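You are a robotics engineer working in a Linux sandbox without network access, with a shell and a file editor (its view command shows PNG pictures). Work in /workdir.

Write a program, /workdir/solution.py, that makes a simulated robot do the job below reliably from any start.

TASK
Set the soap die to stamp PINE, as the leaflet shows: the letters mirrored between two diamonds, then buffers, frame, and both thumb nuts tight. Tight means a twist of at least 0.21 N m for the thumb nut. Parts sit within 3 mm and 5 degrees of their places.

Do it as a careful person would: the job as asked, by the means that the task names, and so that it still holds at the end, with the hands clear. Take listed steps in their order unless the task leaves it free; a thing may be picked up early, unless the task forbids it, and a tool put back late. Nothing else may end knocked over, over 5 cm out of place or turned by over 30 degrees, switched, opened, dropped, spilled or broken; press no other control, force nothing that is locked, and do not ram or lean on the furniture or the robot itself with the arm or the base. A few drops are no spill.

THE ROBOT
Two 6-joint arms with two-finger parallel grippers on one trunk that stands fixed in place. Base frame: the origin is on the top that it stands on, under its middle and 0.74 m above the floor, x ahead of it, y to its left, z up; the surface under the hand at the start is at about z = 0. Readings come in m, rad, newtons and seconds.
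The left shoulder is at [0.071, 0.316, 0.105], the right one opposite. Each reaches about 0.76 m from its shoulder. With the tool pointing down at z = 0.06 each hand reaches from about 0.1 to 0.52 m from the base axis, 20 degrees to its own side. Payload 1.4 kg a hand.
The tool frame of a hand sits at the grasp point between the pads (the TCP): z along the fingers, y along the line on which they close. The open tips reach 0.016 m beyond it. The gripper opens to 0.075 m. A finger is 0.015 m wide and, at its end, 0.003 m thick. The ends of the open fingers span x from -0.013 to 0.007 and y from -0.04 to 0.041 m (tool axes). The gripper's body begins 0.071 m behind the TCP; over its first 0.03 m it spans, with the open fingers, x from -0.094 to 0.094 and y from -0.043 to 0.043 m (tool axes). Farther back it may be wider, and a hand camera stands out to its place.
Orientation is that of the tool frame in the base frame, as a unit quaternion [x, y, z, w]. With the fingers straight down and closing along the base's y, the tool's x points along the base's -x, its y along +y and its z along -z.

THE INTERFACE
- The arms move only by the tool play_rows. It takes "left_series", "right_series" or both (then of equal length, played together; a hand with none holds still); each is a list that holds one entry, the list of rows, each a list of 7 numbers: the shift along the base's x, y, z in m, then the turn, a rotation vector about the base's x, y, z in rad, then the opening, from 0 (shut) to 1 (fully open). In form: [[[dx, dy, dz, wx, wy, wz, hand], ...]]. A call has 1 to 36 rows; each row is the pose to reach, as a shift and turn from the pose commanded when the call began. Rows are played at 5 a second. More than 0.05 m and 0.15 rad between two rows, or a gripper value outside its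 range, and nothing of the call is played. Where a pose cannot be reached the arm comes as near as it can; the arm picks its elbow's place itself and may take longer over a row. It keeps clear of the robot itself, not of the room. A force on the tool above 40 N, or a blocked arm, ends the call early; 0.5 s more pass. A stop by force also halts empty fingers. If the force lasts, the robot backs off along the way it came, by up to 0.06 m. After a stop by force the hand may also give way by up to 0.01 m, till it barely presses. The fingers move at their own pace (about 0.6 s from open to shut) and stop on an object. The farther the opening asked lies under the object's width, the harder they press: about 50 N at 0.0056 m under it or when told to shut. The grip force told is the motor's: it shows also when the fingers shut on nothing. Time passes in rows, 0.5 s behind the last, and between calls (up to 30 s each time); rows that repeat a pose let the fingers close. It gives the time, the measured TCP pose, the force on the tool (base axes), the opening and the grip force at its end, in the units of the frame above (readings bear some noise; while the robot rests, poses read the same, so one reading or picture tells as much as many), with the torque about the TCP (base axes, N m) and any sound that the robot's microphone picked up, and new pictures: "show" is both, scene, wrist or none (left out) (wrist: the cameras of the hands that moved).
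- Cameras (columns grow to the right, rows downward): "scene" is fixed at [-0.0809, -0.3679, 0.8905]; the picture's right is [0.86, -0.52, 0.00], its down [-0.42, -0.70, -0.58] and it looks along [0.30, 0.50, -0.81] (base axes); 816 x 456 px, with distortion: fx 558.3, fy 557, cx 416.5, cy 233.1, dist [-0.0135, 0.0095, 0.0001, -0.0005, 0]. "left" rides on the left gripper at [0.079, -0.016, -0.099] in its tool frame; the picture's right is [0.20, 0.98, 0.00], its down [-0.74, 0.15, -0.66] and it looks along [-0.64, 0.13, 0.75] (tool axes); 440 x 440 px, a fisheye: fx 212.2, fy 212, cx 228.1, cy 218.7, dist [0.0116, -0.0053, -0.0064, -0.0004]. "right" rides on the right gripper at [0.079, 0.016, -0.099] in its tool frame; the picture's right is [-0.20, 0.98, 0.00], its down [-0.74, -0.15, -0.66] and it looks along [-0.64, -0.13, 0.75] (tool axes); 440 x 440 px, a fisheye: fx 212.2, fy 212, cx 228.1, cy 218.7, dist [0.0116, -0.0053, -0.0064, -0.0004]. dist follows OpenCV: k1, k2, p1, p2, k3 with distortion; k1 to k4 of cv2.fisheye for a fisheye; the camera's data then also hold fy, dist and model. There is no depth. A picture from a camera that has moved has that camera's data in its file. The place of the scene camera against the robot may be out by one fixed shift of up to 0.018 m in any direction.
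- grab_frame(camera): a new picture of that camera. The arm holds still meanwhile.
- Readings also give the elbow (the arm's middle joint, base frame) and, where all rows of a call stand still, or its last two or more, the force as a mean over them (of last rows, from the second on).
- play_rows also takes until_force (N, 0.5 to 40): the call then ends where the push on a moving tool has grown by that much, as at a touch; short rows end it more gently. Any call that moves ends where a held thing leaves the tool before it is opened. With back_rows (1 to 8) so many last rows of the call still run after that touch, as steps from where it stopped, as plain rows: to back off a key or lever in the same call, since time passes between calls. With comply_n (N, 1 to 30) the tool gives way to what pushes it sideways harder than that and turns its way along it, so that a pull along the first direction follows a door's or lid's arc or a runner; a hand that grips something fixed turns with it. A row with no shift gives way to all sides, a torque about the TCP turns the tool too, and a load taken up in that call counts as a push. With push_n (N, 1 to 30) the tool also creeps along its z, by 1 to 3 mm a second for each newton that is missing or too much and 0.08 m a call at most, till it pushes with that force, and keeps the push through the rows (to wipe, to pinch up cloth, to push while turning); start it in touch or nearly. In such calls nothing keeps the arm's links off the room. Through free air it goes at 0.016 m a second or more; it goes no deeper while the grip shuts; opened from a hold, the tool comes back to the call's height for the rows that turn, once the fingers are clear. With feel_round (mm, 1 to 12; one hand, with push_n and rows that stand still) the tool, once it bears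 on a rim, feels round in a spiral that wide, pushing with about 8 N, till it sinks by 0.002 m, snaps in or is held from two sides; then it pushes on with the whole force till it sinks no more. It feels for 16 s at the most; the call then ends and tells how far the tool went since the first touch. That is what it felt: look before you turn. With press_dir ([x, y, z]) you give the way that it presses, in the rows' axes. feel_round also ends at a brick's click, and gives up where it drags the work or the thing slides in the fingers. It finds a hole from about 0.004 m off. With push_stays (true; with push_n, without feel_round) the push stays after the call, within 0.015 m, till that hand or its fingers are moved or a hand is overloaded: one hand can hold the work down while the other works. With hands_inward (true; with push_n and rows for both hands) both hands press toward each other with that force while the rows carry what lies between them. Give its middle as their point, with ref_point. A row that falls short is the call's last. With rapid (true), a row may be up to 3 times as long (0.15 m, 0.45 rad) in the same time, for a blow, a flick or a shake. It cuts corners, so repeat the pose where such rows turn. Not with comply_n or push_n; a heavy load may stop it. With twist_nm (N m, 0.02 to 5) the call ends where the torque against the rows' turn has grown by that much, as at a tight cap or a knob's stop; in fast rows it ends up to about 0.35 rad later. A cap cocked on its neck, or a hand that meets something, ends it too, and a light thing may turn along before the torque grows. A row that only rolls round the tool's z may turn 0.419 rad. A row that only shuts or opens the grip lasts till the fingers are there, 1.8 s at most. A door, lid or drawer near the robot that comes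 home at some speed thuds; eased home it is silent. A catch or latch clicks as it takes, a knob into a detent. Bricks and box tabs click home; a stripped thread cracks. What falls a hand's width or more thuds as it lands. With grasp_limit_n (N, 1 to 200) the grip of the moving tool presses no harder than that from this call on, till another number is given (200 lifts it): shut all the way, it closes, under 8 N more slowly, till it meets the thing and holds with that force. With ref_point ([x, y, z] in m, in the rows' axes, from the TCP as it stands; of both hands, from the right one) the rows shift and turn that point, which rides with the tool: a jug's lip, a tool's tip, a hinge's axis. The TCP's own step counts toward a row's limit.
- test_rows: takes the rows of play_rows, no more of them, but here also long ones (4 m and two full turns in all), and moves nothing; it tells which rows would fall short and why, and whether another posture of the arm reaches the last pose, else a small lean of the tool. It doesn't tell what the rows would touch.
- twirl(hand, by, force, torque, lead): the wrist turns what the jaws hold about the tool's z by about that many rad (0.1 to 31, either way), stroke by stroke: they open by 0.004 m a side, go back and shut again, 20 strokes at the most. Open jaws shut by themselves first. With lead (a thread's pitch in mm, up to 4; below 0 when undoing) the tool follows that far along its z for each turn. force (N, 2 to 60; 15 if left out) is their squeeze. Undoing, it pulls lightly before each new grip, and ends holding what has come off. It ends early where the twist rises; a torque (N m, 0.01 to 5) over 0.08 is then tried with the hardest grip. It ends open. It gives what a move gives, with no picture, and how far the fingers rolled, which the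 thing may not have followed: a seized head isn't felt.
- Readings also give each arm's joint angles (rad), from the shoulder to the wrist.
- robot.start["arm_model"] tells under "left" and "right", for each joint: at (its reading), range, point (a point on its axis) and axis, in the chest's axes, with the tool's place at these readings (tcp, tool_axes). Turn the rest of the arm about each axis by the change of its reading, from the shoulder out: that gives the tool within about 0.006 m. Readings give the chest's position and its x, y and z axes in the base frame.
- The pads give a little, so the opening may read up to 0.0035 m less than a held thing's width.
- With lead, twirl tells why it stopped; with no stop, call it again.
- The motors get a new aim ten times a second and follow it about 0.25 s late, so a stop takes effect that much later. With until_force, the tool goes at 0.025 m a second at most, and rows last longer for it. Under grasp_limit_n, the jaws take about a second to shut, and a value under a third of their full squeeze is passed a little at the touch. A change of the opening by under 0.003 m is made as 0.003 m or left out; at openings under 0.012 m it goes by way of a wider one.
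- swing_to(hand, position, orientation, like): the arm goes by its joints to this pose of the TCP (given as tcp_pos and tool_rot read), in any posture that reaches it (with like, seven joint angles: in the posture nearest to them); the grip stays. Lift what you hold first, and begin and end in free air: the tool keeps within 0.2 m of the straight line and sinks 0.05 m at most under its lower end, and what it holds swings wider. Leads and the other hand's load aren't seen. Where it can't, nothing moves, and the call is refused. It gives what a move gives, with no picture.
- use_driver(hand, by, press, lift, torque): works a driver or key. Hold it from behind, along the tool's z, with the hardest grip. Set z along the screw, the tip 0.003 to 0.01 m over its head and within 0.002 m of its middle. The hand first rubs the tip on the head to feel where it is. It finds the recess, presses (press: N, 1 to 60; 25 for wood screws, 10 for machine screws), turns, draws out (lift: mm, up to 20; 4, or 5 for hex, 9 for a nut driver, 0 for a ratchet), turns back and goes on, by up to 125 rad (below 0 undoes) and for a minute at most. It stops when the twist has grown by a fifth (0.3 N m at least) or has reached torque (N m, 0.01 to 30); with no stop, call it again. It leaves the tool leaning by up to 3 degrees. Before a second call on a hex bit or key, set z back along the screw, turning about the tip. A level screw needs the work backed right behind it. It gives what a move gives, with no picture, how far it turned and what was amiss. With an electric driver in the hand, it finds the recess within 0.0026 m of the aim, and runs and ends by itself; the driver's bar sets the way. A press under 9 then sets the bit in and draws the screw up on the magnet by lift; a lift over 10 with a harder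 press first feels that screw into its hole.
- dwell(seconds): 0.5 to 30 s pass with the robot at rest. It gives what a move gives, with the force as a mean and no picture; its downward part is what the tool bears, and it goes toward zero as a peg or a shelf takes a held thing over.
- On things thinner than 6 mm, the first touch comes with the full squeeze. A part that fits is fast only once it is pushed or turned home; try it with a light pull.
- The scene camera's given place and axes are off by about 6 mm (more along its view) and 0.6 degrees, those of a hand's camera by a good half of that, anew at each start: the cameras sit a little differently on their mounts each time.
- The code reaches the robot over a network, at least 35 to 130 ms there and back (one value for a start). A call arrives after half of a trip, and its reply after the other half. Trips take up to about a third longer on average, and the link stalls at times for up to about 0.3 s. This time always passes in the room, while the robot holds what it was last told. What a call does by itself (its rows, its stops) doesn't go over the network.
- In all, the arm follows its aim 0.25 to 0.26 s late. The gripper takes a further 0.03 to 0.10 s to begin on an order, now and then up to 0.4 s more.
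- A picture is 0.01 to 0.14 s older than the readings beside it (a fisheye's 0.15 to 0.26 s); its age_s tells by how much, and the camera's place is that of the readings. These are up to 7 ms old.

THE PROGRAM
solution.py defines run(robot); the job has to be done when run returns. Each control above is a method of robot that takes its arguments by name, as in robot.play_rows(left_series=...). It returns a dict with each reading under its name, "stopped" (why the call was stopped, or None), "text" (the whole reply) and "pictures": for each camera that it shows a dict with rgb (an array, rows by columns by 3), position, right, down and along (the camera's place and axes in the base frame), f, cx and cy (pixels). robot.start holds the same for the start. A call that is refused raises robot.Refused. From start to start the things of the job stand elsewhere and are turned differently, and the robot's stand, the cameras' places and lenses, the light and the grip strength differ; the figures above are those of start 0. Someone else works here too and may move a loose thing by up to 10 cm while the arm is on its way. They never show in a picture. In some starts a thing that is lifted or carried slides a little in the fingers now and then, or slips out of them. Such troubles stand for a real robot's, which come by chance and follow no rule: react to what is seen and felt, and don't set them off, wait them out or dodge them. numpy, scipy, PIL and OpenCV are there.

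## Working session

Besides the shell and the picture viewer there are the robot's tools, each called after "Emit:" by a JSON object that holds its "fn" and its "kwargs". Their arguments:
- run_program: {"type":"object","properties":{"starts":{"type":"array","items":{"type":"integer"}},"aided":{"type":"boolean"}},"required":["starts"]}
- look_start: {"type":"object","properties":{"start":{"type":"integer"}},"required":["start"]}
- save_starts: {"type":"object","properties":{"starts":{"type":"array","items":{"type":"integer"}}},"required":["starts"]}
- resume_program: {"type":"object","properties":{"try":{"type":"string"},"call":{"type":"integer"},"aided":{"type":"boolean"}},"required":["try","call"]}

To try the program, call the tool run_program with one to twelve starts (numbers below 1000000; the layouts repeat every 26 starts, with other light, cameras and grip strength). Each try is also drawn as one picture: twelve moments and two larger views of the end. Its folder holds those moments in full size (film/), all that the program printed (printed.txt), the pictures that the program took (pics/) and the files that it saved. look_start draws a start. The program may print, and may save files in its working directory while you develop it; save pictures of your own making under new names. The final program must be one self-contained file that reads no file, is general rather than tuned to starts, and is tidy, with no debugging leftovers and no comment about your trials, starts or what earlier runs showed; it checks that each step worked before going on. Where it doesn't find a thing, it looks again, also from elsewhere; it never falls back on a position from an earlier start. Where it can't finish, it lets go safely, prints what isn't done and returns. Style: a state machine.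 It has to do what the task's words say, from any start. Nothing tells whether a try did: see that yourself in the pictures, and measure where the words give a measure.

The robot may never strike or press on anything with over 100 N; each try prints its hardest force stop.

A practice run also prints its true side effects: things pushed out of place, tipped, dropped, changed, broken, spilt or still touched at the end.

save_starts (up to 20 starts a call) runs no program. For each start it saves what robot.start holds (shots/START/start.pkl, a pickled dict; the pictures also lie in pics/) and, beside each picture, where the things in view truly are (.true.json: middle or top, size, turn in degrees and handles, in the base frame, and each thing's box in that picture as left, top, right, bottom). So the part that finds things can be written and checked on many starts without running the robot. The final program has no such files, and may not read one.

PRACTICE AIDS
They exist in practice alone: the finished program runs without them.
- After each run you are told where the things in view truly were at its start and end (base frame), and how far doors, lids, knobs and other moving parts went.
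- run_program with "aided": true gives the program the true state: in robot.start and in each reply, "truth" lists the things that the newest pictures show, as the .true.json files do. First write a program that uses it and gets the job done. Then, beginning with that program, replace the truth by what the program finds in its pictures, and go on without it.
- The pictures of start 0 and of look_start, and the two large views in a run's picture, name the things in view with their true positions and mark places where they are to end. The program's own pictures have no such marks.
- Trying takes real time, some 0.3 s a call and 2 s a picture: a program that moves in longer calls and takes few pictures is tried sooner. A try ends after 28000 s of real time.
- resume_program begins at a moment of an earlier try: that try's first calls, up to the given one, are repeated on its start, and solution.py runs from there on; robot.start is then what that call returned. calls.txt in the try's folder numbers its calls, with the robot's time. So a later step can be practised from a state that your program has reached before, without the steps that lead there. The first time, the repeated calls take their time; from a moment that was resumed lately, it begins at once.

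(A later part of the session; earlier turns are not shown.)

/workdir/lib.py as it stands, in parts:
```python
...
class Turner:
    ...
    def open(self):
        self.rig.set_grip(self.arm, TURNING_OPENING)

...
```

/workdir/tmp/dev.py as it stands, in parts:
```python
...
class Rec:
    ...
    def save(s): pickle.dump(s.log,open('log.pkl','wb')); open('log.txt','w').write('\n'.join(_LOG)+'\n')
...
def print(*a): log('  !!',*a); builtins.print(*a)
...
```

Emit:
{"fn": "run_program", "kwargs": {"starts": [104,105,106,107,108,109,110,111,112,113,114,115], "aided": false}}

```text
start 104: the program ran to its end; ended at 1511 s after 1006 calls; force stops 0; side effects: none; picture: runs/030_start104/film.png
truly, at the start (base frame, m): letter n type block middle [0.224, 0.458, 0.019], turned -64.0 degrees; diamond type block middle [0.246, 0.406, 0.019], turned -69.0 degrees; letter p type block middle [0.268, 0.355, 0.019], turned 111.0 degrees; letter e type block middle [0.303, 0.431, 0.019], turned -71.0 degrees; letter i type block middle [0.325, 0.379, 0.019], turned -66.0 degrees; diamond type block middle [0.382, 0.404, 0.019], turned -63.0 degrees; die frame middle [0.366, -0.193, 0.017], turned -81.0 degrees; rubber buffer middle [0.256, -0.008, 0.011], turned 4.0 degrees; rubber buffer middle [0.227, -0.092, 0.014], turned -123.0 degrees; thumb nut middle [0.196, -0.139, 0.016], turned -123.0 degrees; thumb nut middle [0.166, -0.186, 0.016], turned -123.0 degrees; letter l type block middle [0.281, 0.482, 0.019], turned -65.0 degrees; frame rest middle [0.366, -0.193, 0.007], turned -81.0 degrees; letter t type block middle [0.338, 0.507, 0.019], turned 114.0 degrees; type tray middle [0.303, 0.431, 0.006], turned -67.0 degrees; letter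 h type block middle [0.36, 0.455, 0.019], turned -70.0 degrees
truly, at the end (base frame, m): letter n type block middle [0.32, 0.163, 0.026], turned -91.0 degrees; diamond type block middle [0.32, 0.085, 0.026], turned -89.0 degrees; letter p type block middle [0.32, 0.111, 0.026], turned -90.0 degrees; letter e type block middle [0.32, 0.189, 0.026], turned -90.0 degrees; letter i type block middle [0.32, 0.137, 0.026], turned -89.0 degrees; diamond type block middle [0.32, 0.215, 0.026], turned -90.0 degrees; die frame middle [0.32, 0.149, 0.035], turned -90.0 degrees; thumb nut middle [0.32, 0.25, 0.046], turned 175.0 degrees; thumb nut middle [0.32, 0.05, 0.046], turned -25.0 degrees; type tray middle [0.303, 0.431, 0.006], turned -67.0 degrees; letter l type block middle [0.281, 0.482, 0.019], turned -65.0 degrees; letter h type block middle [0.36, 0.455, 0.019], turned -70.0 degrees; letter t type block middle [0.338, 0.507, 0.019], turned 114.0 degrees; frame rest middle [0.367, -0.193, 0.007], turned -81.0 degrees; peg board middle [0.211, -0.115, 0.008], turned -123.0 degrees; herb soap bar middle [0.65, -0.37, 0.018], turned -82.0 degrees
E in pocket 2: stopped in row 10 (left hand): the held thing left the tool; the commanded pose is now the measured one
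E in pocket 2: stopped in row 6 (left hand): the held thing left the tool; the commanded pose is now the measured one
E in pocket 2: left hand out of reach, approached as far as the arm can
left buffer: the part is not where it was
The die is set, and both thumb nuts are tight.

start 105: the program ran to its end; ended at 1237 s after 871 calls; force stops 0; side effects: none; picture: runs/030_start105/film.png
truly, at the start (base frame, m): letter n type block middle [0.196, 0.075, 0.019], turned -99.0 degrees; diamond type block middle [0.185, 0.02, 0.019], turned -104.0 degrees; letter p type block middle [0.173, -0.035, 0.019], turned 76.0 degrees; letter e type block middle [0.246, 0.007, 0.019], turned -106.0 degrees; letter i type block middle [0.234, -0.048, 0.019], turned -101.0 degrees; diamond type block middle [0.295, -0.061, 0.019], turned -98.0 degrees; die frame middle [0.237, -0.646, 0.017], turned -100.0 degrees; rubber buffer middle [0.002, -0.502, 0.014], turned -65.0 degrees; rubber buffer middle [0.026, -0.553, 0.014], turned -65.0 degrees; thumb nut middle [0.05, -0.603, 0.016], turned -65.0 degrees; thumb nut middle [0.074, -0.654, 0.016], turned -65.0 degrees; soap die leaflet middle [0.474, -0.398, 0.133], turned -101.0 degrees; tall cup middle [0.57, 0.25, 0.048], turned -90.0 degrees; letter h type block middle [0.306, -0.006, 0.019], turned -105.0 degrees; letter t type block middle [0.318, 0.049, 0.019], turned 79.0 degrees; type tray middle [0.246, 0.007, 0.006], turned -102.0 degrees
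truly, at the end (base frame, m): letter n type block middle [0.22, -0.287, 0.026], turned -90.0 degrees; diamond type block middle [0.22, -0.365, 0.026], turned -90.0 degrees; letter p type block middle [0.22, -0.339, 0.026], turned -90.0 degrees; letter e type block middle [0.22, -0.261, 0.026], turned -90.0 degrees; letter i type block middle [0.22, -0.313, 0.026], turned -90.0 degrees; diamond type block middle [0.22, -0.235, 0.026], turned -90.0 degrees; die frame middle [0.22, -0.3, 0.035], turned -90.0 degrees; thumb nut middle [0.22, -0.2, 0.046], turned 84.0 degrees; thumb nut middle [0.22, -0.4, 0.046], turned -33.0 degrees; soap die leaflet middle [0.474, -0.398, 0.133], turned -101.0 degrees; frame rest middle [0.237, -0.647, 0.007], turned -100.0 degrees; peg board middle [0.038, -0.578, 0.008], turned -65.0 degrees; letter l type block middle [0.257, 0.062, 0.019], turned -100.0 degrees; tall cup middle [0.57, 0.25, 0.048], turned -90.0 degrees; letter t type block middle [0.318, 0.049, 0.019], turned 79.0 degrees; type tray middle [0.246, 0.007, 0.006], turned -102.0 degrees
The die is set, and both thumb nuts are tight.

start 106: the program ran to its end; ended at 1263 s after 880 calls; force stops 0; side effects: none; picture: runs/030_start106/film.png
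truly, at the start (base frame, m): letter n type block middle [0.17, 0.067, 0.019], turned -64.0 degrees; diamond type block middle [0.192, 0.015, 0.019], turned -69.0 degrees; letter p type block middle [0.213, -0.037, 0.019], turned 111.0 degrees; letter e type block middle [0.249, 0.039, 0.019], turned -71.0 degrees; letter i type block middle [0.27, -0.013, 0.019], turned -66.0 degrees; diamond type block middle [0.328, 0.011, 0.019], turned -63.0 degrees; die frame middle [0.465, -0.567, 0.017], turned -66.0 degrees; rubber buffer middle [0.192, -0.339, 0.006], turned 7.0 degrees; rubber buffer middle [0.175, -0.569, 0.014], turned -75.0 degrees; thumb nut middle [0.189, -0.623, 0.016], turned -75.0 degrees; thumb nut middle [0.204, -0.677, 0.016], turned -75.0 degrees; letter t type block middle [0.284, 0.114, 0.019], turned 114.0 degrees; soap die leaflet middle [0.622, -0.202, 0.133], turned -96.0 degrees; letter h type block middle [0.306, 0.063, 0.019], turned -70.0 degrees; tall cup middle [0.67, 0.3, 0.048], turned -90.0 degrees; letter l type block middle [0.227, 0.09, 0.019], turned -65.0 degrees
truly, at the end (base frame, m): letter n type block middle [0.32, -0.237, 0.026], turned -90.0 degrees; diamond type block middle [0.32, -0.315, 0.026], turned -91.0 degrees; letter p type block middle [0.32, -0.289, 0.026], turned -90.0 degrees; letter e type block middle [0.32, -0.211, 0.026], turned -90.0 degrees; letter i type block middle [0.32, -0.263, 0.026], turned -90.0 degrees; diamond type block middle [0.32, -0.185, 0.026], turned -91.0 degrees; die frame middle [0.319, -0.251, 0.035], turned -90.0 degrees; rubber buffer middle [0.319, -0.15, 0.026], turned 126.0 degrees; thumb nut middle [0.32, -0.15, 0.046], turned 51.0 degrees; thumb nut middle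 [0.32, -0.35, 0.046], turned -64.0 degrees; peg board middle [0.182, -0.596, 0.008], turned -75.0 degrees; frame rest middle [0.465, -0.567, 0.007], turned -66.0 degrees; letter t type block middle [0.284, 0.114, 0.019], turned 114.0 degrees; letter l type block middle [0.227, 0.09, 0.019], turned -65.0 degrees; letter h type block middle [0.306, 0.063, 0.019], turned -70.0 degrees; type tray middle [0.249, 0.039, 0.006], turned -67.0 degrees
The die is set, and both thumb nuts are tight.

start 107: the program ran to its end; ended at 1400 s after 921 calls; force stops 0; side effects: none; picture: runs/030_start107/film.png
truly, at the start (base frame, m): letter n type block middle [0.28, 0.147, 0.019], turned -91.0 degrees; diamond type block middle [0.275, 0.091, 0.019], turned -96.0 degrees; letter p type block middle [0.271, 0.036, 0.019], turned 84.0 degrees; letter e type block middle [0.337, 0.087, 0.019], turned -98.0 degrees; letter i type block middle [0.333, 0.031, 0.019], turned -93.0 degrees; diamond type block middle [0.395, 0.026, 0.019], turned -90.0 degrees; die frame middle [0.375, -0.605, 0.017], turned -74.0 degrees; rubber buffer middle [0.231, -0.451, 0.014], turned -87.0 degrees; rubber buffer middle [0.234, -0.507, 0.014], turned -87.0 degrees; thumb nut middle [0.237, -0.563, 0.016], turned -87.0 degrees; thumb nut middle [0.24, -0.619, 0.016], turned -87.0 degrees; peg board middle [0.236, -0.535, 0.008], turned -87.0 degrees; letter t type block middle [0.403, 0.138, 0.019], turned 87.0 degrees; letter l type block middle [0.341, 0.143, 0.019], turned -92.0 degrees; letter h type block middle [0.399, 0.082, 0.019], turned -97.0 degrees; type tray middle [0.337, 0.087, 0.006], turned -94.0 degrees
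truly, at the end (base frame, m): letter n type block middle [0.32, -0.237, 0.026], turned -90.0 degrees; diamond type block middle [0.32, -0.315, 0.026], turned -90.0 degrees; letter p type block middle [0.32, -0.289, 0.026], turned -90.0 degrees; letter e type block middle [0.32, -0.211, 0.026], turned -90.0 degrees; letter i type block middle [0.32, -0.263, 0.026], turned -90.0 degrees; diamond type block middle [0.32, -0.185, 0.026], turned -90.0 degrees; die frame middle [0.32, -0.251, 0.035], turned -90.0 degrees; thumb nut middle [0.32, -0.15, 0.046], turned 68.0 degrees; thumb nut middle [0.32, -0.35, 0.046], turned -61.0 degrees; peg board middle [0.236, -0.535, 0.008], turned -87.0 degrees; frame rest middle [0.375, -0.605, 0.007], turned -74.0 degrees; letter l type block middle [0.341, 0.143, 0.019], turned -92.0 degrees; letter t type block middle [0.403, 0.138, 0.019], turned 87.0 degrees; type tray middle [0.337, 0.087, 0.006], turned -94.0 degrees; soap die leaflet middle [0.604, -0.361, 0.133], turned -80.0 degrees; letter h type block middle [0.399, 0.082, 0.019], turned -97.0 degrees
The die is set, and both thumb nuts are tight.

start 108: the program ran to its end; ended at 1458 s after 957 calls; force stops 0; side effects: none; picture: runs/030_start108/film.png
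truly, at the start (base frame, m): letter n type block middle [0.19, 0.527, 0.019], turned -95.0 degrees; diamond type block middle [0.182, 0.472, 0.019], turned -100.0 degrees; letter p type block middle [0.175, 0.416, 0.019], turned 80.0 degrees; letter e type block middle [0.244, 0.463, 0.019], turned -102.0 degrees; letter i type block middle [0.236, 0.408, 0.019], turned -97.0 degrees; diamond type block middle [0.298, 0.4, 0.019], turned -94.0 degrees; die frame middle [0.415, -0.173, 0.017], turned -125.0 degrees; rubber buffer middle [0.123, -0.017, 0.014], turned -111.0 degrees; rubber buffer middle [0.147, -0.076, 0.014], turned -86.0 degrees; thumb nut middle [0.151, -0.131, 0.016], turned -86.0 degrees; thumb nut middle [0.153, -0.221, 0.012], turned 15.0 degrees; letter l type block middle [0.251, 0.519, 0.019], turned -96.0 degrees; type tray middle [0.244, 0.463, 0.006], turned -98.0 degrees; frame rest middle [0.415, -0.173, 0.007], turned -125.0 degrees; letter t type block middle [0.313, 0.511, 0.019], turned 83.0 degrees; letter h type block middle [0.305, 0.455, 0.019], turned -101.0 degrees
truly, at the end (base frame, m): letter n type block middle [0.32, 0.163, 0.026], turned -90.0 degrees; diamond type block middle [0.32, 0.085, 0.026], turned -90.0 degrees; letter p type block middle [0.32, 0.111, 0.026], turned -90.0 degrees; letter e type block middle [0.32, 0.189, 0.026], turned -90.0 degrees; letter i type block middle [0.32, 0.137, 0.026], turned -90.0 degrees; diamond type block middle [0.32, 0.215, 0.026], turned -90.0 degrees; die frame middle [0.321, 0.149, 0.035], turned -90.0 degrees; thumb nut middle [0.32, 0.25, 0.046], turned -43.0 degrees; thumb nut middle [0.32, 0.05, 0.046], turned -1.0 degrees; type tray middle [0.244, 0.463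, 0.006], turned -98.0 degrees; letter h type block middle [0.305, 0.455, 0.019], turned -101.0 degrees; letter l type block middle [0.251, 0.519, 0.019], turned -96.0 degrees; letter t type block middle [0.313, 0.511, 0.019], turned 83.0 degrees; frame rest middle [0.415, -0.173, 0.007], turned -125.0 degrees; peg board middle [0.148, -0.103, 0.008], turned -86.0 degrees; soap die leaflet middle [0.532, 0.202, 0.133], turned -106.0 degrees
The die is set, and both thumb nuts are tight.

start 109: the program ran to its end; ended at 1388 s after 927 calls; force stops 0; side effects: none; picture: runs/030_start109/film.png
truly, at the start (base frame, m): letter n type block middle [0.196, 0.653, 0.019], turned -122.0 degrees; diamond type block middle [0.164, 0.607, 0.019], turned -127.0 degrees; letter p type block middle [0.132, 0.561, 0.019], turned 53.0 degrees; letter e type block middle [0.215, 0.571, 0.019], turned -129.0 degrees; letter i type block middle [0.183, 0.525, 0.019], turned -124.0 degrees; diamond type block middle [0.234, 0.49, 0.019], turned -121.0 degrees; die frame middle [0.447, -0.058, 0.017], turned -86.0 degrees; rubber buffer middle [0.228, 0.002, 0.014], turned -74.0 degrees; rubber buffer middle [0.243, -0.052, 0.014], turned -74.0 degrees; thumb nut middle [0.259, -0.106, 0.016], turned -74.0 degrees; thumb nut middle [0.266, -0.182, 0.016], turned 110.0 degrees; frame rest middle [0.447, -0.058, 0.007], turned -86.0 degrees; herb soap bar middle [0.65, -0.27, 0.018], turned -82.0 degrees; soap die leaflet middle [0.621, 0.112, 0.133], turned -93.0 degrees; peg board middle [0.251, -0.079, 0.008], turned -74.0 degrees; letter h type block middle [0.266, 0.536, 0.019], turned -128.0 degrees
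truly, at the end (base frame, m): letter n type block middle [0.32, 0.263, 0.026], turned -90.0 degrees; diamond type block middle [0.32, 0.185, 0.026], turned -90.0 degrees; letter p type block middle [0.32, 0.211, 0.026], turned -90.0 degrees; letter e type block middle [0.32, 0.289, 0.026], turned -90.0 degrees; letter i type block middle [0.32, 0.237, 0.026], turned -90.0 degrees; diamond type block middle [0.32, 0.315, 0.026], turned -90.0 degrees; die frame middle [0.32, 0.251, 0.035], turned -90.0 degrees; thumb nut middle [0.32, 0.35, 0.046], turned 61.0 degrees; thumb nut middle [0.32, 0.15, 0.046], turned 169.0 degrees; letter h type block middle [0.266, 0.536, 0.019], turned -128.0 degrees; type tray middle [0.215, 0.571, 0.006], turned -125.0 degrees; letter t type block middle [0.298, 0.582, 0.019], turned 56.0 degrees; letter l type block middle [0.247, 0.617, 0.019], turned -123.0 degrees; peg board middle [0.251, -0.079, 0.008], turned -74.0 degrees; frame rest middle [0.447, -0.058, 0.007], turned -86.0 degrees; herb soap bar middle [0.65, -0.27, 0.018], turned -82.0 degrees
The die is set, and both thumb nuts are tight.

start 110: the program ran to its end; ended at 1340 s after 903 calls; force stops 0; side effects: none; picture: runs/030_start110/film.png
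truly, at the start (base frame, m): letter n type block middle [0.161, 0.595, 0.019], turned -59.0 degrees; diamond type block middle [0.187, 0.545, 0.019], turned -64.0 degrees; letter p type block middle [0.214, 0.496, 0.019], turned 116.0 degrees; letter e type block middle [0.242, 0.575, 0.019], turned -66.0 degrees; letter i type block middle [0.269, 0.526, 0.019], turned -61.0 degrees; diamond type block middle [0.323, 0.555, 0.019], turned -58.0 degrees; die frame middle [0.362, -0.063, 0.017], turned -91.0 degrees; rubber buffer middle [0.268, -0.016, 0.014], turned -104.0 degrees; rubber buffer middle [0.254, -0.071, 0.014], turned -104.0 degrees; thumb nut middle [0.221, -0.127, 0.016], turned 10.0 degrees; thumb nut middle [0.228, -0.18, 0.016], turned -104.0 degrees; soap die leaflet middle [0.569, 0.226, 0.133], turned -79.0 degrees; frame rest middle [0.362, -0.063, 0.007], turned -91.0 degrees; peg board middle [0.248, -0.098, 0.008], turned -104.0 degrees; herb soap bar middle [0.65, -0.27, 0.018], turned -82.0 degrees; herb soap bar middle [0.69, -0.17, 0.018], turned -95.0 degrees
truly, at the end (base frame, m): letter n type block middle [0.32, 0.263, 0.026], turned -90.0 degrees; diamond type block middle [0.32, 0.185, 0.026], turned -90.0 degrees; letter p type block middle [0.32, 0.211, 0.026], turned -90.0 degrees; letter e type block middle [0.32, 0.289, 0.026], turned -90.0 degrees; letter i type block middle [0.32, 0.237, 0.026], turned -90.0 degrees; diamond type block middle [0.32, 0.315, 0.026], turned -90.0 degrees; die frame middle [0.32, 0.251, 0.035], turned -90.0 degrees; thumb nut middle [0.32, 0.35, 0.046], turned -158.0 degrees; thumb nut middle [0.32, 0.15, 0.046], turned 160.0 degrees; type tray middle [0.242, 0.575, 0.006], turned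 -62.0 degrees; letter h type block middle [0.296, 0.604, 0.019], turned -65.0 degrees; letter l type block middle [0.215, 0.624, 0.019], turned -60.0 degrees; letter t type block middle [0.27, 0.654, 0.019], turned 119.0 degrees; peg board middle [0.248, -0.098, 0.008], turned -104.0 degrees; soap die leaflet middle [0.569, 0.226, 0.133], turned -79.0 degrees; frame rest middle [0.363, -0.063, 0.007], turned -91.0 degrees
The die is set, and both thumb nuts are tight.

start 111: the program ran to its end; ended at 1337 s after 894 calls; force stops 0; side effects: none; picture: runs/030_start111/film.png
truly, at the start (base frame, m): letter n type block middle [0.2, 0.06, 0.019], turned -57.0 degrees; diamond type block middle [0.228, 0.011, 0.019], turned -62.0 degrees; letter p type block middle [0.255, -0.038, 0.019], turned 118.0 degrees; letter e type block middle [0.281, 0.042, 0.019], turned -64.0 degrees; letter i type block middle [0.309, -0.007, 0.019], turned -59.0 degrees; diamond type block middle [0.363, 0.024, 0.019], turned -56.0 degrees; die frame middle [0.457, -0.587, 0.017], turned -105.0 degrees; rubber buffer middle [0.225, -0.505, 0.014], turned -130.0 degrees; rubber buffer middle [0.22, -0.555, 0.014], turned -112.0 degrees; thumb nut middle [0.18, -0.603, 0.016], turned 16.0 degrees; thumb nut middle [0.178, -0.659, 0.016], turned -112.0 degrees; letter t type block middle [0.307, 0.121, 0.019], turned 121.0 degrees; letter h type block middle [0.335, 0.072, 0.019], turned -63.0 degrees; soap die leaflet middle [0.62, -0.167, 0.133], turned -102.0 degrees; letter l type block middle [0.254, 0.09, 0.019], turned -58.0 degrees; tall cup middle [0.67, 0.3, 0.048], turned -90.0 degrees
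truly, at the end (base frame, m): letter n type block middle [0.32, -0.237, 0.026], turned -90.0 degrees; diamond type block middle [0.32, -0.315, 0.026], turned -90.0 degrees; letter p type block middle [0.32, -0.289, 0.026], turned -90.0 degrees; letter e type block middle [0.32, -0.211, 0.026], turned -90.0 degrees; letter i type block middle [0.32, -0.263, 0.026], turned -90.0 degrees; diamond type block middle [0.32, -0.185, 0.026], turned -90.0 degrees; die frame middle [0.32, -0.251, 0.035], turned -90.0 degrees; thumb nut middle [0.32, -0.15, 0.046], turned 144.0 degrees; thumb nut middle [0.32, -0.35, 0.046], turned -62.0 degrees; peg board middle [0.208, -0.586, 0.008], turned -112.0 degrees; frame rest middle [0.456, -0.587, 0.007], turned -105.0 degrees; letter t type block middle [0.307, 0.121, 0.019], turned 121.0 degrees; letter l type block middle [0.254, 0.09, 0.019], turned -58.0 degrees; letter h type block middle [0.335, 0.072, 0.019], turned -63.0 degrees; type tray middle [0.281, 0.042, 0.006], turned -60.0 degrees; soap die leaflet middle [0.62, -0.167, 0.133], turned -102.0 degrees
The die is set, and both thumb nuts are tight.

start 112: the program ran to its end; ended at 1313 s after 875 calls; force stops 0; side effects: none; picture: runs/030_start112/film.png
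truly, at the start (base frame, m): letter n type block middle [0.18, 0.033, 0.019], turned -78.0 degrees; diamond type block middle [0.189, -0.022, 0.019], turned -83.0 degrees; letter p type block middle [0.197, -0.078, 0.019], turned 97.0 degrees; letter e type block middle [0.25, -0.013, 0.019], turned -85.0 degrees; letter i type block middle [0.259, -0.068, 0.019], turned -80.0 degrees; diamond type block middle [0.32, -0.059, 0.019], turned -77.0 degrees; die frame middle [0.393, -0.58, 0.017], turned -54.0 degrees; rubber buffer middle [0.066, -0.491, 0.011], turned 80.0 degrees; rubber buffer middle [0.115, -0.566, 0.014], turned -68.0 degrees; thumb nut middle [0.136, -0.618, 0.016], turned -68.0 degrees; thumb nut middle [0.156, -0.69, 0.016], turned 28.0 degrees; soap die leaflet middle [0.522, -0.183, 0.133], turned -94.0 degrees; tall cup middle [0.62, 0.25, 0.048], turned -90.0 degrees; letter t type block middle [0.303, 0.052, 0.019], turned 100.0 degrees; frame rest middle [0.393, -0.58, 0.007], turned -54.0 degrees; letter l type block middle [0.242, 0.043, 0.019], turned -79.0 degrees
truly, at the end (base frame, m): letter n type block middle [0.27, -0.287, 0.026], turned -90.0 degrees; diamond type block middle [0.27, -0.365, 0.026], turned -90.0 degrees; letter p type block middle [0.27, -0.339, 0.026], turned -90.0 degrees; letter e type block middle [0.27, -0.261, 0.026], turned -90.0 degrees; letter i type block middle [0.27, -0.313, 0.026], turned -91.0 degrees; diamond type block middle [0.27, -0.235, 0.026], turned -91.0 degrees; die frame middle [0.27, -0.299, 0.035], turned -90.0 degrees; thumb nut middle [0.27, -0.2, 0.046], turned 75.0 degrees; thumb nut middle [0.27, -0.4, 0.046], turned 49.0 degrees; peg board middle [0.126, -0.591, 0.008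], turned -67.0 degrees; frame rest middle [0.393, -0.58, 0.007], turned -54.0 degrees; soap die leaflet middle [0.522, -0.183, 0.133], turned -94.0 degrees; letter t type block middle [0.303, 0.052, 0.019], turned 100.0 degrees; letter l type block middle [0.242, 0.043, 0.019], turned -79.0 degrees; type tray middle [0.25, -0.013, 0.006], turned -81.0 degrees; tall cup middle [0.62, 0.25, 0.048], turned -90.0 degrees
The die is set, and both thumb nuts are tight.

start 113: the program ran to its end; ended at 1422 s after 986 calls; force stops 0; side effects: none; picture: runs/030_start113/film.png
truly, at the start (base frame, m): letter n type block middle [0.233, 0.503, 0.019], turned -78.0 degrees; diamond type block middle [0.242, 0.448, 0.019], turned -83.0 degrees; letter p type block middle [0.251, 0.392, 0.019], turned 97.0 degrees; letter e type block middle [0.303, 0.458, 0.019], turned -85.0 degrees; letter i type block middle [0.312, 0.403, 0.019], turned -80.0 degrees; diamond type block middle [0.374, 0.413, 0.019], turned -77.0 degrees; die frame middle [0.345, -0.223, 0.017], turned -107.0 degrees; rubber buffer middle [0.118, 0.019, 0.014], turned -52.0 degrees; rubber buffer middle [0.152, -0.026, 0.014], turned -52.0 degrees; thumb nut middle [0.179, -0.088, 0.016], turned -14.0 degrees; thumb nut middle [0.215, -0.127, 0.017], turned -160.0 degrees; frame rest middle [0.345, -0.223, 0.007], turned -107.0 degrees; letter l type block middle [0.294, 0.513, 0.019], turned -79.0 degrees; type tray middle [0.303, 0.458, 0.006], turned -81.0 degrees; letter t type block middle [0.355, 0.523, 0.019], turned 100.0 degrees; letter h type block middle [0.364, 0.468, 0.019], turned -84.0 degrees
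truly, at the end (base frame, m): letter n type block middle [0.32, 0.163, 0.026], turned -90.0 degrees; diamond type block middle [0.32, 0.085, 0.026], turned -90.0 degrees; letter p type block middle [0.32, 0.111, 0.026], turned -90.0 degrees; letter e type block middle [0.32, 0.189, 0.026], turned -90.0 degrees; letter i type block middle [0.32, 0.137, 0.026], turned -90.0 degrees; diamond type block middle [0.32, 0.215, 0.026], turned -90.0 degrees; die frame middle [0.32, 0.149, 0.035], turned -90.0 degrees; thumb nut middle [0.32, 0.25, 0.046], turned 3.0 degrees; thumb nut middle [0.32, 0.05, 0.046], turned -98.0 degrees; type tray middle [0.303, 0.458, 0.006], turned -81.0 degrees; letter l type block middle [0.294, 0.513, 0.019], turned -79.0 degrees; letter h type block middle [0.364, 0.468, 0.019], turned -84.0 degrees; letter t type block middle [0.355, 0.523, 0.019], turned 100.0 degrees; frame rest middle [0.346, -0.223, 0.007], turned -107.0 degrees; peg board middle [0.17, -0.048, 0.008], turned -52.0 degrees; herb soap bar middle [0.65, -0.37, 0.018], turned -82.0 degrees
N in pocket 3: the part does not go in
The die is set, and both thumb nuts are tight.

start 114: the program ran to its end; ended at 1365 s after 943 calls; force stops 0; side effects: none; picture: runs/030_start114/film.png
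truly, at the start (base frame, m): letter n type block middle [0.25, 0.449, 0.019], turned -64.0 degrees; diamond type block middle [0.272, 0.398, 0.019], turned -69.0 degrees; letter p type block middle [0.294, 0.346, 0.019], turned 111.0 degrees; letter e type block middle [0.329, 0.422, 0.019], turned -71.0 degrees; letter i type block middle [0.351, 0.371, 0.019], turned -66.0 degrees; diamond type block middle [0.408, 0.395, 0.019], turned -63.0 degrees; die frame middle [0.416, -0.043, 0.017], turned -95.0 degrees; rubber buffer middle [0.298, -0.054, 0.014], turned -126.0 degrees; rubber buffer middle [0.266, -0.125, 0.014], turned -177.0 degrees; thumb nut middle [0.219, -0.18, 0.016], turned -164.0 degrees; thumb nut middle [0.402, -0.24, 0.008], turned -97.0 degrees; letter h type block middle [0.386, 0.447, 0.019], turned -70.0 degrees; type tray middle [0.329, 0.422, 0.006], turned -67.0 degrees; letter l type block middle [0.307, 0.474, 0.019], turned -65.0 degrees; letter t type block middle [0.364, 0.498, 0.019], turned 114.0 degrees; peg board middle [0.248, -0.122, 0.008], turned -126.0 degrees
truly, at the end (base frame, m): letter n type block middle [0.32, 0.163, 0.026], turned -89.0 degrees; diamond type block middle [0.32, 0.215, 0.026], turned -90.0 degrees; letter p type block middle [0.32, 0.111, 0.026], turned -90.0 degrees; letter e type block middle [0.32, 0.189, 0.026], turned -90.0 degrees; letter i type block middle [0.32, 0.137, 0.026], turned -90.0 degrees; diamond type block middle [0.32, 0.085, 0.026], turned -89.0 degrees; die frame middle [0.32, 0.151, 0.035], turned -90.0 degrees; thumb nut middle [0.32, 0.25, 0.046], turned -124.0 degrees; thumb nut middle [0.32, 0.05, 0.046], turned -6.0 degrees; type tray middle [0.329, 0.422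, 0.006], turned -67.0 degrees; letter h type block middle [0.386, 0.447, 0.019], turned -70.0 degrees; letter t type block middle [0.364, 0.498, 0.019], turned 114.0 degrees; peg board middle [0.248, -0.122, 0.008], turned -126.0 degrees; frame rest middle [0.416, -0.043, 0.007], turned -95.0 degrees; herb soap bar middle [0.65, -0.37, 0.018], turned -82.0 degrees
The die is set, and both thumb nuts are tight.

start 115: the program ran to its end; ended at 1325 s after 916 calls; force stops 0; side effects: none; picture: runs/030_start115/film.png
truly, at the start (base frame, m): letter n type block middle [0.175, 0.611, 0.019], turned -64.0 degrees; diamond type block middle [0.196, 0.559, 0.019], turned -69.0 degrees; letter p type block middle [0.218, 0.508, 0.019], turned 111.0 degrees; letter e type block middle [0.254, 0.583, 0.019], turned -71.0 degrees; letter i type block middle [0.275, 0.532, 0.019], turned -66.0 degrees; diamond type block middle [0.332, 0.555, 0.019], turned -63.0 degrees; die frame middle [0.376, -0.108, 0.017], turned -94.0 degrees; rubber buffer middle [0.264, 0.047, 0.014], turned -91.0 degrees; rubber buffer middle [0.244, -0.01, 0.014], turned -148.0 degrees; thumb nut middle [0.263, -0.065, 0.016], turned -91.0 degrees; thumb nut middle [0.245, -0.127, 0.016], turned -53.0 degrees; soap die leaflet middle [0.615, 0.258, 0.133], turned -75.0 degrees; frame rest middle [0.376, -0.108, 0.007], turned -94.0 degrees; herb soap bar middle [0.65, -0.27, 0.018], turned -82.0 degrees; peg board middle [0.263, -0.037, 0.008], turned -91.0 degrees; herb soap bar middle [0.69, -0.17, 0.018], turned -95.0 degrees
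truly, at the end (base frame, m): letter n type block middle [0.32, 0.263, 0.026], turned -90.0 degrees; diamond type block middle [0.32, 0.185, 0.026], turned -90.0 degrees; letter p type block middle [0.32, 0.211, 0.026], turned -90.0 degrees; letter e type block middle [0.32, 0.289, 0.026], turned -90.0 degrees; letter i type block middle [0.32, 0.237, 0.026], turned -91.0 degrees; diamond type block middle [0.32, 0.315, 0.026], turned -90.0 degrees; die frame middle [0.32, 0.251, 0.035], turned -90.0 degrees; thumb nut middle [0.32, 0.35, 0.046], turned 35.0 degrees; thumb nut middle [0.32, 0.15, 0.046], turned -90.0 degrees; type tray middle [0.254, 0.583, 0.006], turned -67.0 degrees; letter h type block middle [0.311, 0.607, 0.019], turned -70.0 degrees; letter l type block middle [0.232, 0.635, 0.019], turned -65.0 degrees; letter t type block middle [0.289, 0.659, 0.019], turned 114.0 degrees; frame rest middle [0.378, -0.108, 0.007], turned -94.0 degrees; peg board middle [0.264, -0.036, 0.008], turned -91.0 degrees; soap die leaflet middle [0.615, 0.258, 0.133], turned -75.0 degrees
The die is set, and both thumb nuts are tight.
```

```bash
cd /workdir && cp solution.py tmp/solution_030.py
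ls runs/030_start104 runs/030_start104/film | head -40; cat runs/030_start104/printed.txt
```

```text
runs/030_start104:
calls.txt
film
film.png
pics
printed.txt
solution.py

runs/030_start104/film:
00_0s.png
01_55s.png
02_99s.png
03_166s.png
04_235s.png
05_367s.png
06_512s.png
07_747s.png
08_881s.png
09_1099s.png
10_1284s.png
11_1511s.png
E in pocket 2: stopped in row 10 (left hand): the held thing left the tool; the commanded pose is now the measured one
E in pocket 2: stopped in row 6 (left hand): the held thing left the tool; the commanded pose is now the measured one
E in pocket 2: left hand out of reach, approached as far as the arm can
left buffer: the part is not where it was
The die is set, and both thumb nuts are tight.
```

View /workdir/runs/030_start104/film.png

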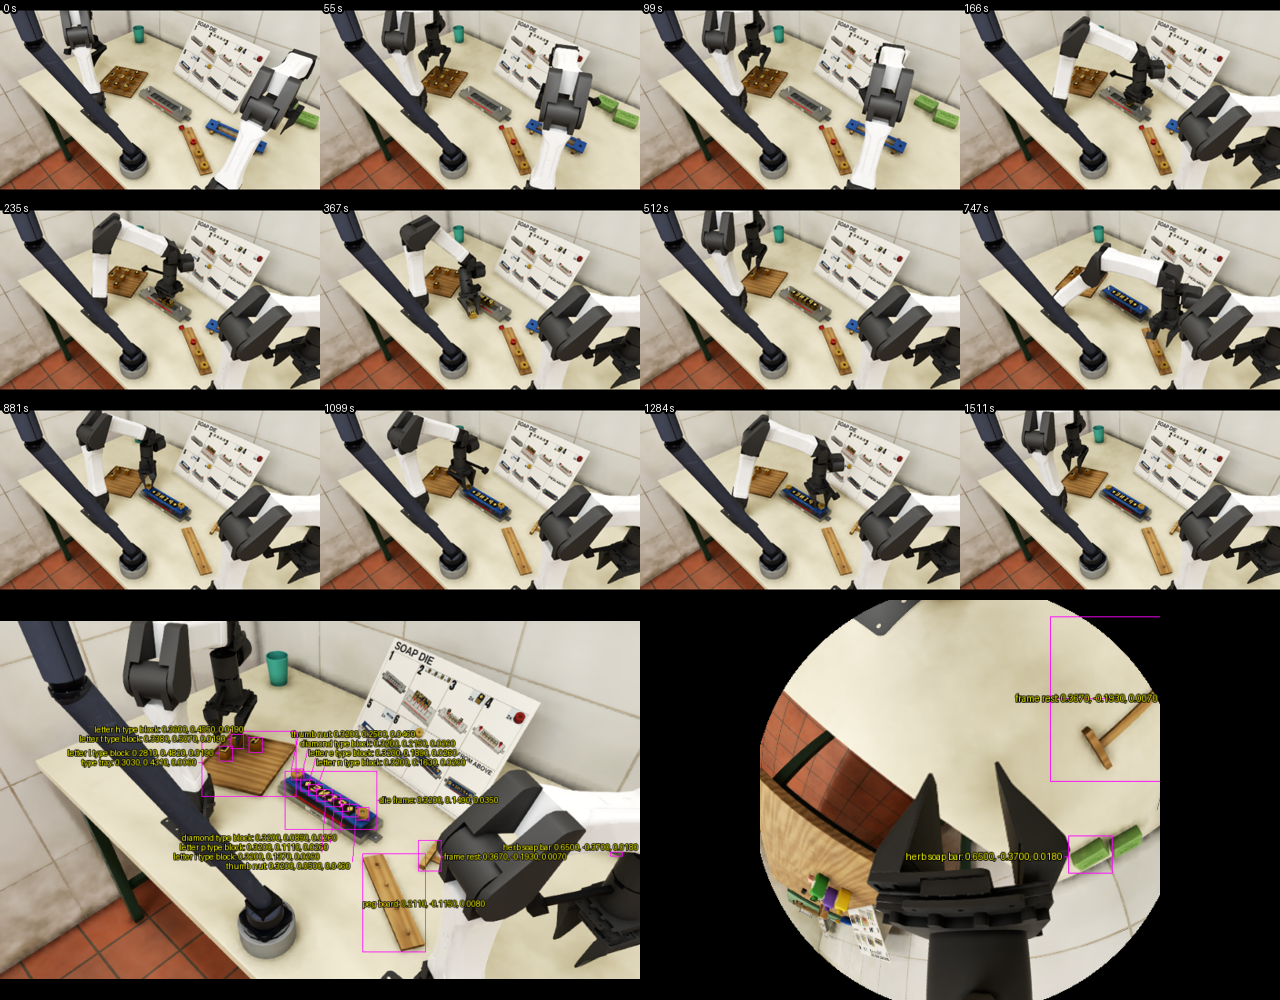

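```bash
cd /workdir && cat > tmp/ends.py <<'E'
import sys,glob
from PIL import Image, ImageChops
import numpy as np
run=sys.argv[1]
ds=sorted(glob.glob(f'runs/{run}_start*'))
ims=[]
for d in ds:
    f=sorted(glob.glob(d+'/film/*.png'))
    a,b=Image.open(f[0]).convert('RGB'),Image.open(f[-1]).convert('RGB')
    ims.append(Image.blend(a,b,0.6).resize((544,304)))
W=3
S=Image.new('RGB',(544*W,304*((len(ims)+W-1)//W)))
for i,im in enumerate(ims): S.paste(im,(544*(i%W),304*(i//W)))
S.save('tmp/s.png'); print(ds,a.size)
E
./py tmp/ends.py 030; head -c 1500 runs/030_start104/calls.txt; echo; tail -n 30 runs/030_start104/calls.txt | cut -c1-220
```

```text
['runs/030_start104', 'runs/030_start105', 'runs/030_start106', 'runs/030_start107', 'runs/030_start108', 'runs/030_start109', 'runs/030_start110', 'runs/030_start111', 'runs/030_start112', 'runs/030_start113', 'runs/030_start114', 'runs/030_start115'] (640, 400)
1 3.8 s play_rows
2 3.9 s grab_frame
3 4.0 s grab_frame
4 7.1 s play_rows
5 7.2 s grab_frame
6 7.3 s grab_frame
7 10.4 s play_rows
8 10.5 s grab_frame
9 10.6 s grab_frame
10 14.7 s play_rows
11 21.9 s play_rows
12 22.0 s grab_frame
13 25.1 s play_rows
14 25.2 s grab_frame
15 28.7 s play_rows
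16 28.8 s grab_frame
17 32.1 s play_rows
18 32.2 s grab_frame
19 35.1 s play_rows
20 35.2 s grab_frame
21 38.5 s play_rows
22 41.7 s play_rows
23 41.8 s grab_frame
24 44.9 s play_rows
25 45.0 s grab_frame
26 48.7 s play_rows
27 48.8 s grab_frame
28 52.1 s play_rows
29 52.3 s grab_frame
30 55.1 s play_rows
31 55.2 s grab_frame
32 61.6 s play_rows
33 61.8 s test_rows
34 68.4 s play_rows
35 68.5 s grab_frame
36 68.7 s test_rows
37 72.3 s play_rows
38 72.4 s grab_frame
39 72.6 s test_rows
40 77.3 s play_rows
41 77.4 s grab_frame
42 77.6 s test_rows
43 81.2 s play_rows
44 81.3 s grab_frame
45 81.6 s test_rows
46 84.8 s play_rows
47 84.9 s grab_frame
48 85.2 s test_rows
49 88.9 s play_rows
50 89.0 s grab_frame
51 91.7 s play_rows
52 91.8 s test_rows
53 94.8 s play_rows
54 94.9 s grab_frame
55 95.2 s test_rows
56 98.8 s play_rows
57 98.9 s grab_frame
58 99.1 s test_rows
59 103.3 s play_rows
60 103.4 s grab_frame
61 103.8 s test_rows
62 107.5 s play_rows
63 107.6 s grab_frame
64 115.3 s play_rows
65 115.4 s test_rows
66 118.2 s play_rows
67 118.3 s grab_frame
68 118.6 s test_rows
69 122.6 s play_rows
70 122.7 s grab_frame
71 128.2 s test_rows
72 128.3 s test_rows
73 131.5 s play_rows
74 131.7 s g
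977 1478.1 s test_rows
978 1478.2 s test_rows
979 1478.3 s test_rows
980 1478.4 s test_rows
981 1478.5 s test_rows
982 1478.6 s test_rows
983 1483.5 s play_rows
984 1484.9 s play_rows
985 1486.5 s play_rows
986 1487.5 s play_rows
987 1488.5 s play_rows
988 1489.5 s play_rows
989 1490.5 s play_rows
990 1491.5 s play_rows
991 1493.2 s play_rows
992 1494.2 s play_rows
993 1495.2 s play_rows
994 1496.2 s play_rows
995 1497.2 s play_rows
996 1498.2 s play_rows
997 1499.2 s play_rows
998 1500.3 s play_rows
999 1501.3 s play_rows
1000 1502.3 s play_rows
1001 1503.4 s play_rows
1002 1504.4 s play_rows
1003 1506.0 s play_rows
1004 1507.8 s play_rows
1005 1507.9 s grab_frame
1006 1510.6 s play_rows
```

View /workdir/tmp/s.png

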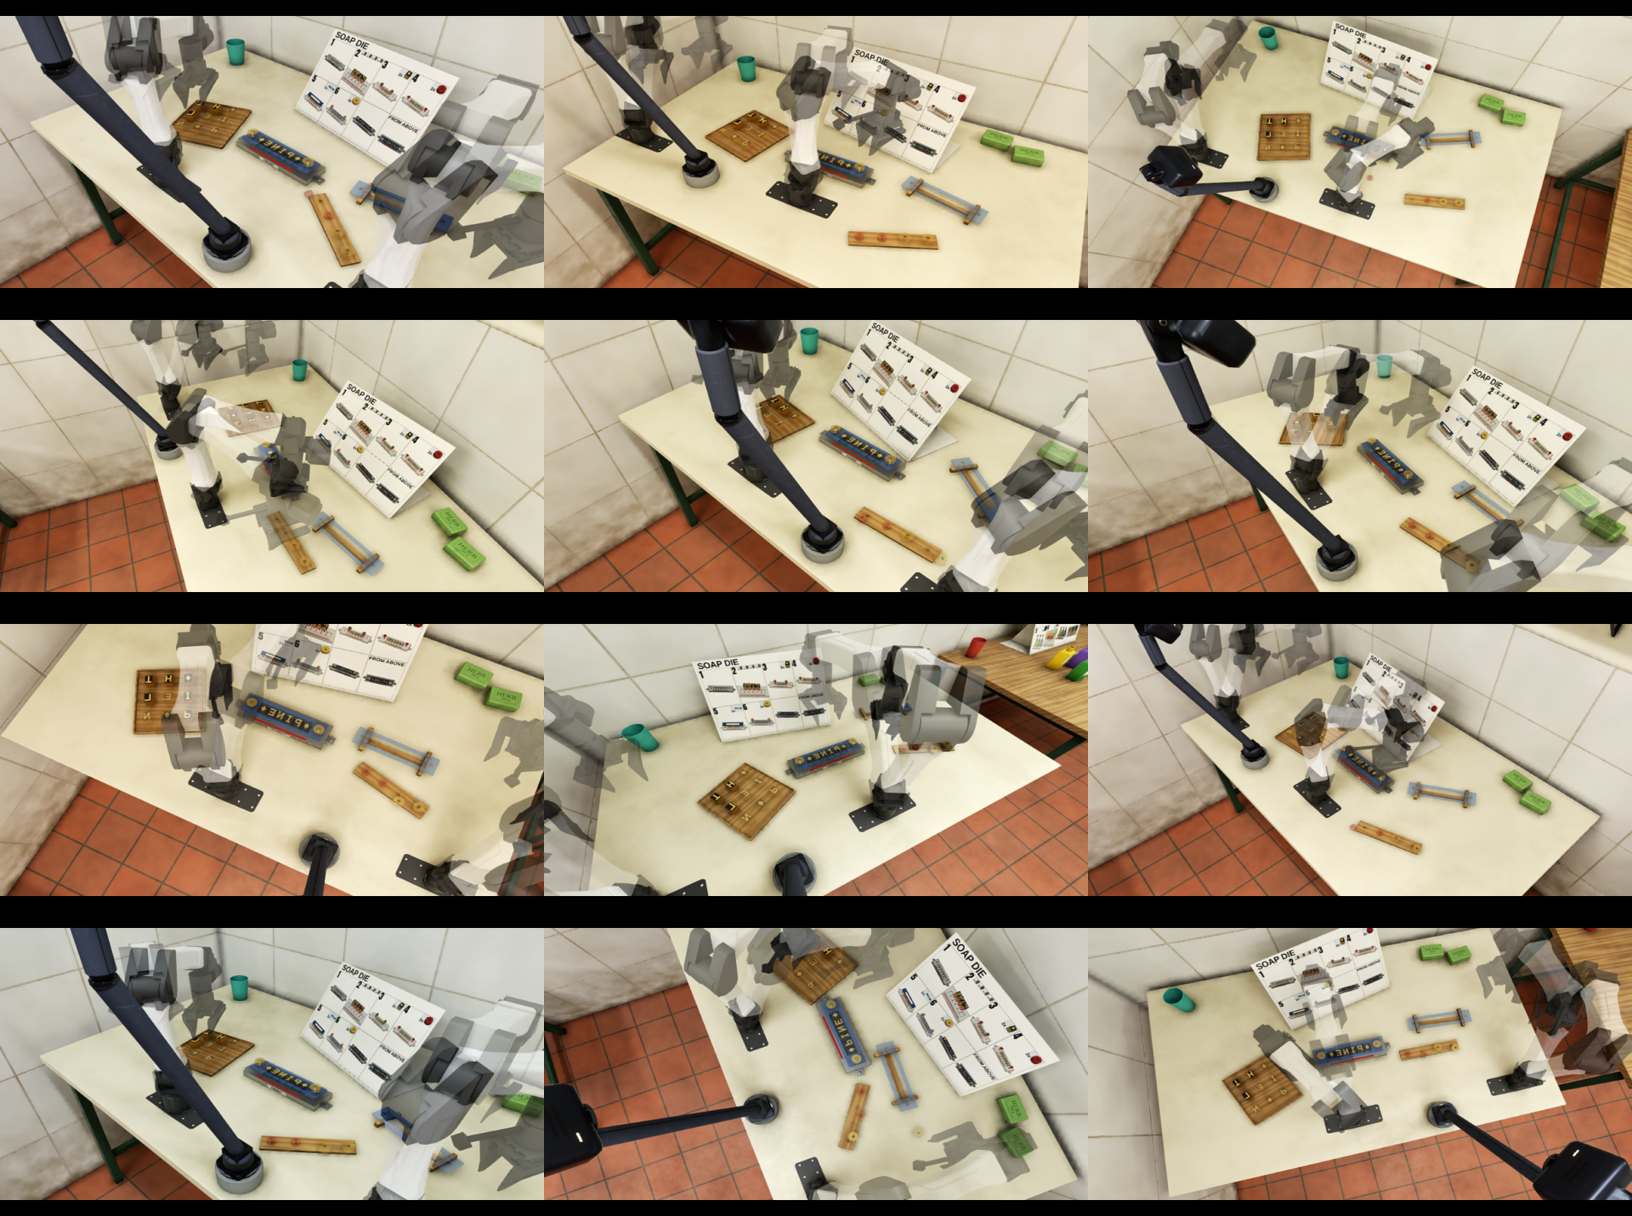

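```bash
cd /workdir && cat src/85_hands.py
```

```text
# ---------------------------------------------------------------- a part in the hand, and a hand on a nut

GRIP_FORCE = {BUFFER: 15}
HARDEST_GRIP = 200
SLIDES = ((0, 0, 0), (0, 4, 0), (4, 0, 0), (-4, 0, 0), (0, 2, 10), (0, 2, -10))
ROLLS = np.arange(-105, 106, 15) * DEG
TURNING_HEIGHT, TURNING_OPENING = 0.0615, 0.046


class Carried:
    """A part between the fingers of an arm; T is its pose in the tool's axes."""

    def __init__(self, arm, shape, width, T):
        self.arm, self.shape, self.width = arm, shape, width
        self.gripped = self.T = T

    @property
    def present(self):
        return self.arm.opening > 0.008 if self.shape is LUMP else abs(self.arm.opening - self.width) < 0.005

    @property
    def body(self):
        return Body(self.shape, self.arm.tool @ self.T)

    @property
    def hull(self):
        corners = np.array(list(itertools.product((-1, 1), repeat=3))) * self.shape.half
        return np.vstack([HAND_HULL, apply(self.T, corners)])

    def sight(self, view, blockers):
        """Finds in a view how the part sits in the hand, also where it has slid between the fingers."""
        if not self.present:
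            raise Setback('the part has slipped out')
        if self.shape is LUMP:
            return
        axes, guess = view.tool[:3, :3], view.tool @ self.gripped
        found = fit(self.shape, guess, [view], spread((0.8, 0.4, 0.5), (0.6, 1.2, 0.6), axes), blockers, (4, 2, 2))
        slid = max((fit(self.shape, guess, [view], spread((5, 0.4, 5), (0.6, 10, 0.6), axes), blockers, (7, 4, 2, 2),
                        moved(guess, np.r_[axes @ (x * MM, 0, z * MM), axes[:, 1] * turn * DEG]))
                    for x, z, turn in SLIDES), key=lambda other: other.support)
        best = slid if slid.support > found.support + 0.08 and slid.count > 0.6 * found.count else found
        before, after = (view.project(apply(T, self.shape.edges[:, :3])) for T in (guess, best.T))
        if np.linalg.norm(after - before, axis=1).mean() > 2:
            found, self.gripped = best, inv(view.tool) @ best.T
        self.T = inv(view.tool) @ found.T

    def hangs_lower(self, depth):
        """Takes in a felt height: the part lies that much lower, on the line along which the camera sees it."""
        ray = self.T[:3, 3] - self.arm.mount()[:3, 3]
        self.gripped = self.T = shifted(self.T, ray * depth / -(self.arm.tool[2, :3] @ ray))


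class Turner:
    """A hand over a stud that rolls about it, as far as the arm lets it; a greater roll tightens the nut."""

    def __init__(self, rig, arm, stud, tool):
        self.rig, self.arm = rig, arm
        self.stud = flat(*stud[:2])
        self.roll = wrap(arm.azimuth(stud) - heading(tool) - np.pi)
        self.base = flat(yaw=self.roll) @ inv(self.stud) @ tool
        path, reached = arm.solve(self.tools(ROLLS))
        free = [ok and rig.allows(arm, route(arm, q)) for q, ok in zip(path, reached)]
        runs = [list(run) for ok, run in itertools.groupby(range(len(ROLLS)), free.__getitem__) if ok]
        self.first, self.last = ROLLS[max(runs, key=len, default=[0])][[0, -1]]

    def tools(self, rolls, press=0.0):
        return shifted(self.stud @ pose(rot(-np.multiply.outer(rolls, Z))) @ self.base, -press * Z)

    def roll_to(self, roll, press=0.0, **options):
        path, _ = self.arm.solve(self.tools(np.linspace(self.roll, roll, 21)[1:], press))
        try:
            self.rig.follow({self.arm: path}, **options)
        finally:
            self.roll = wrap(self.arm.azimuth(self.stud[:3, 3]) - heading(self.arm.tool) - np.pi)

    def nudge(self, angle, press=0.0):
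        """Rolls on a little, and tells the twist that the wrist then reads."""
        self.roll = min(self.roll + angle, self.last)
        self.rig.play({self.arm: [self.arm.solve(self.tools(self.roll, press))[0] - self.arm.droop] * 2})
        return self.rig.reply[f'{self.arm.side}_wrist_torque'][2]

    def open(self):
        self.rig.set_grip(self.arm, TURNING_OPENING)

    def shut(self):
        self.rig.set_grip(self.arm, 0, grasp_limit_n=HARDEST_GRIP)
        if abs(self.arm.opening - 2 * NUT.half[0]) > 0.004:
            raise Setback('the nut is not between the fingers')
```

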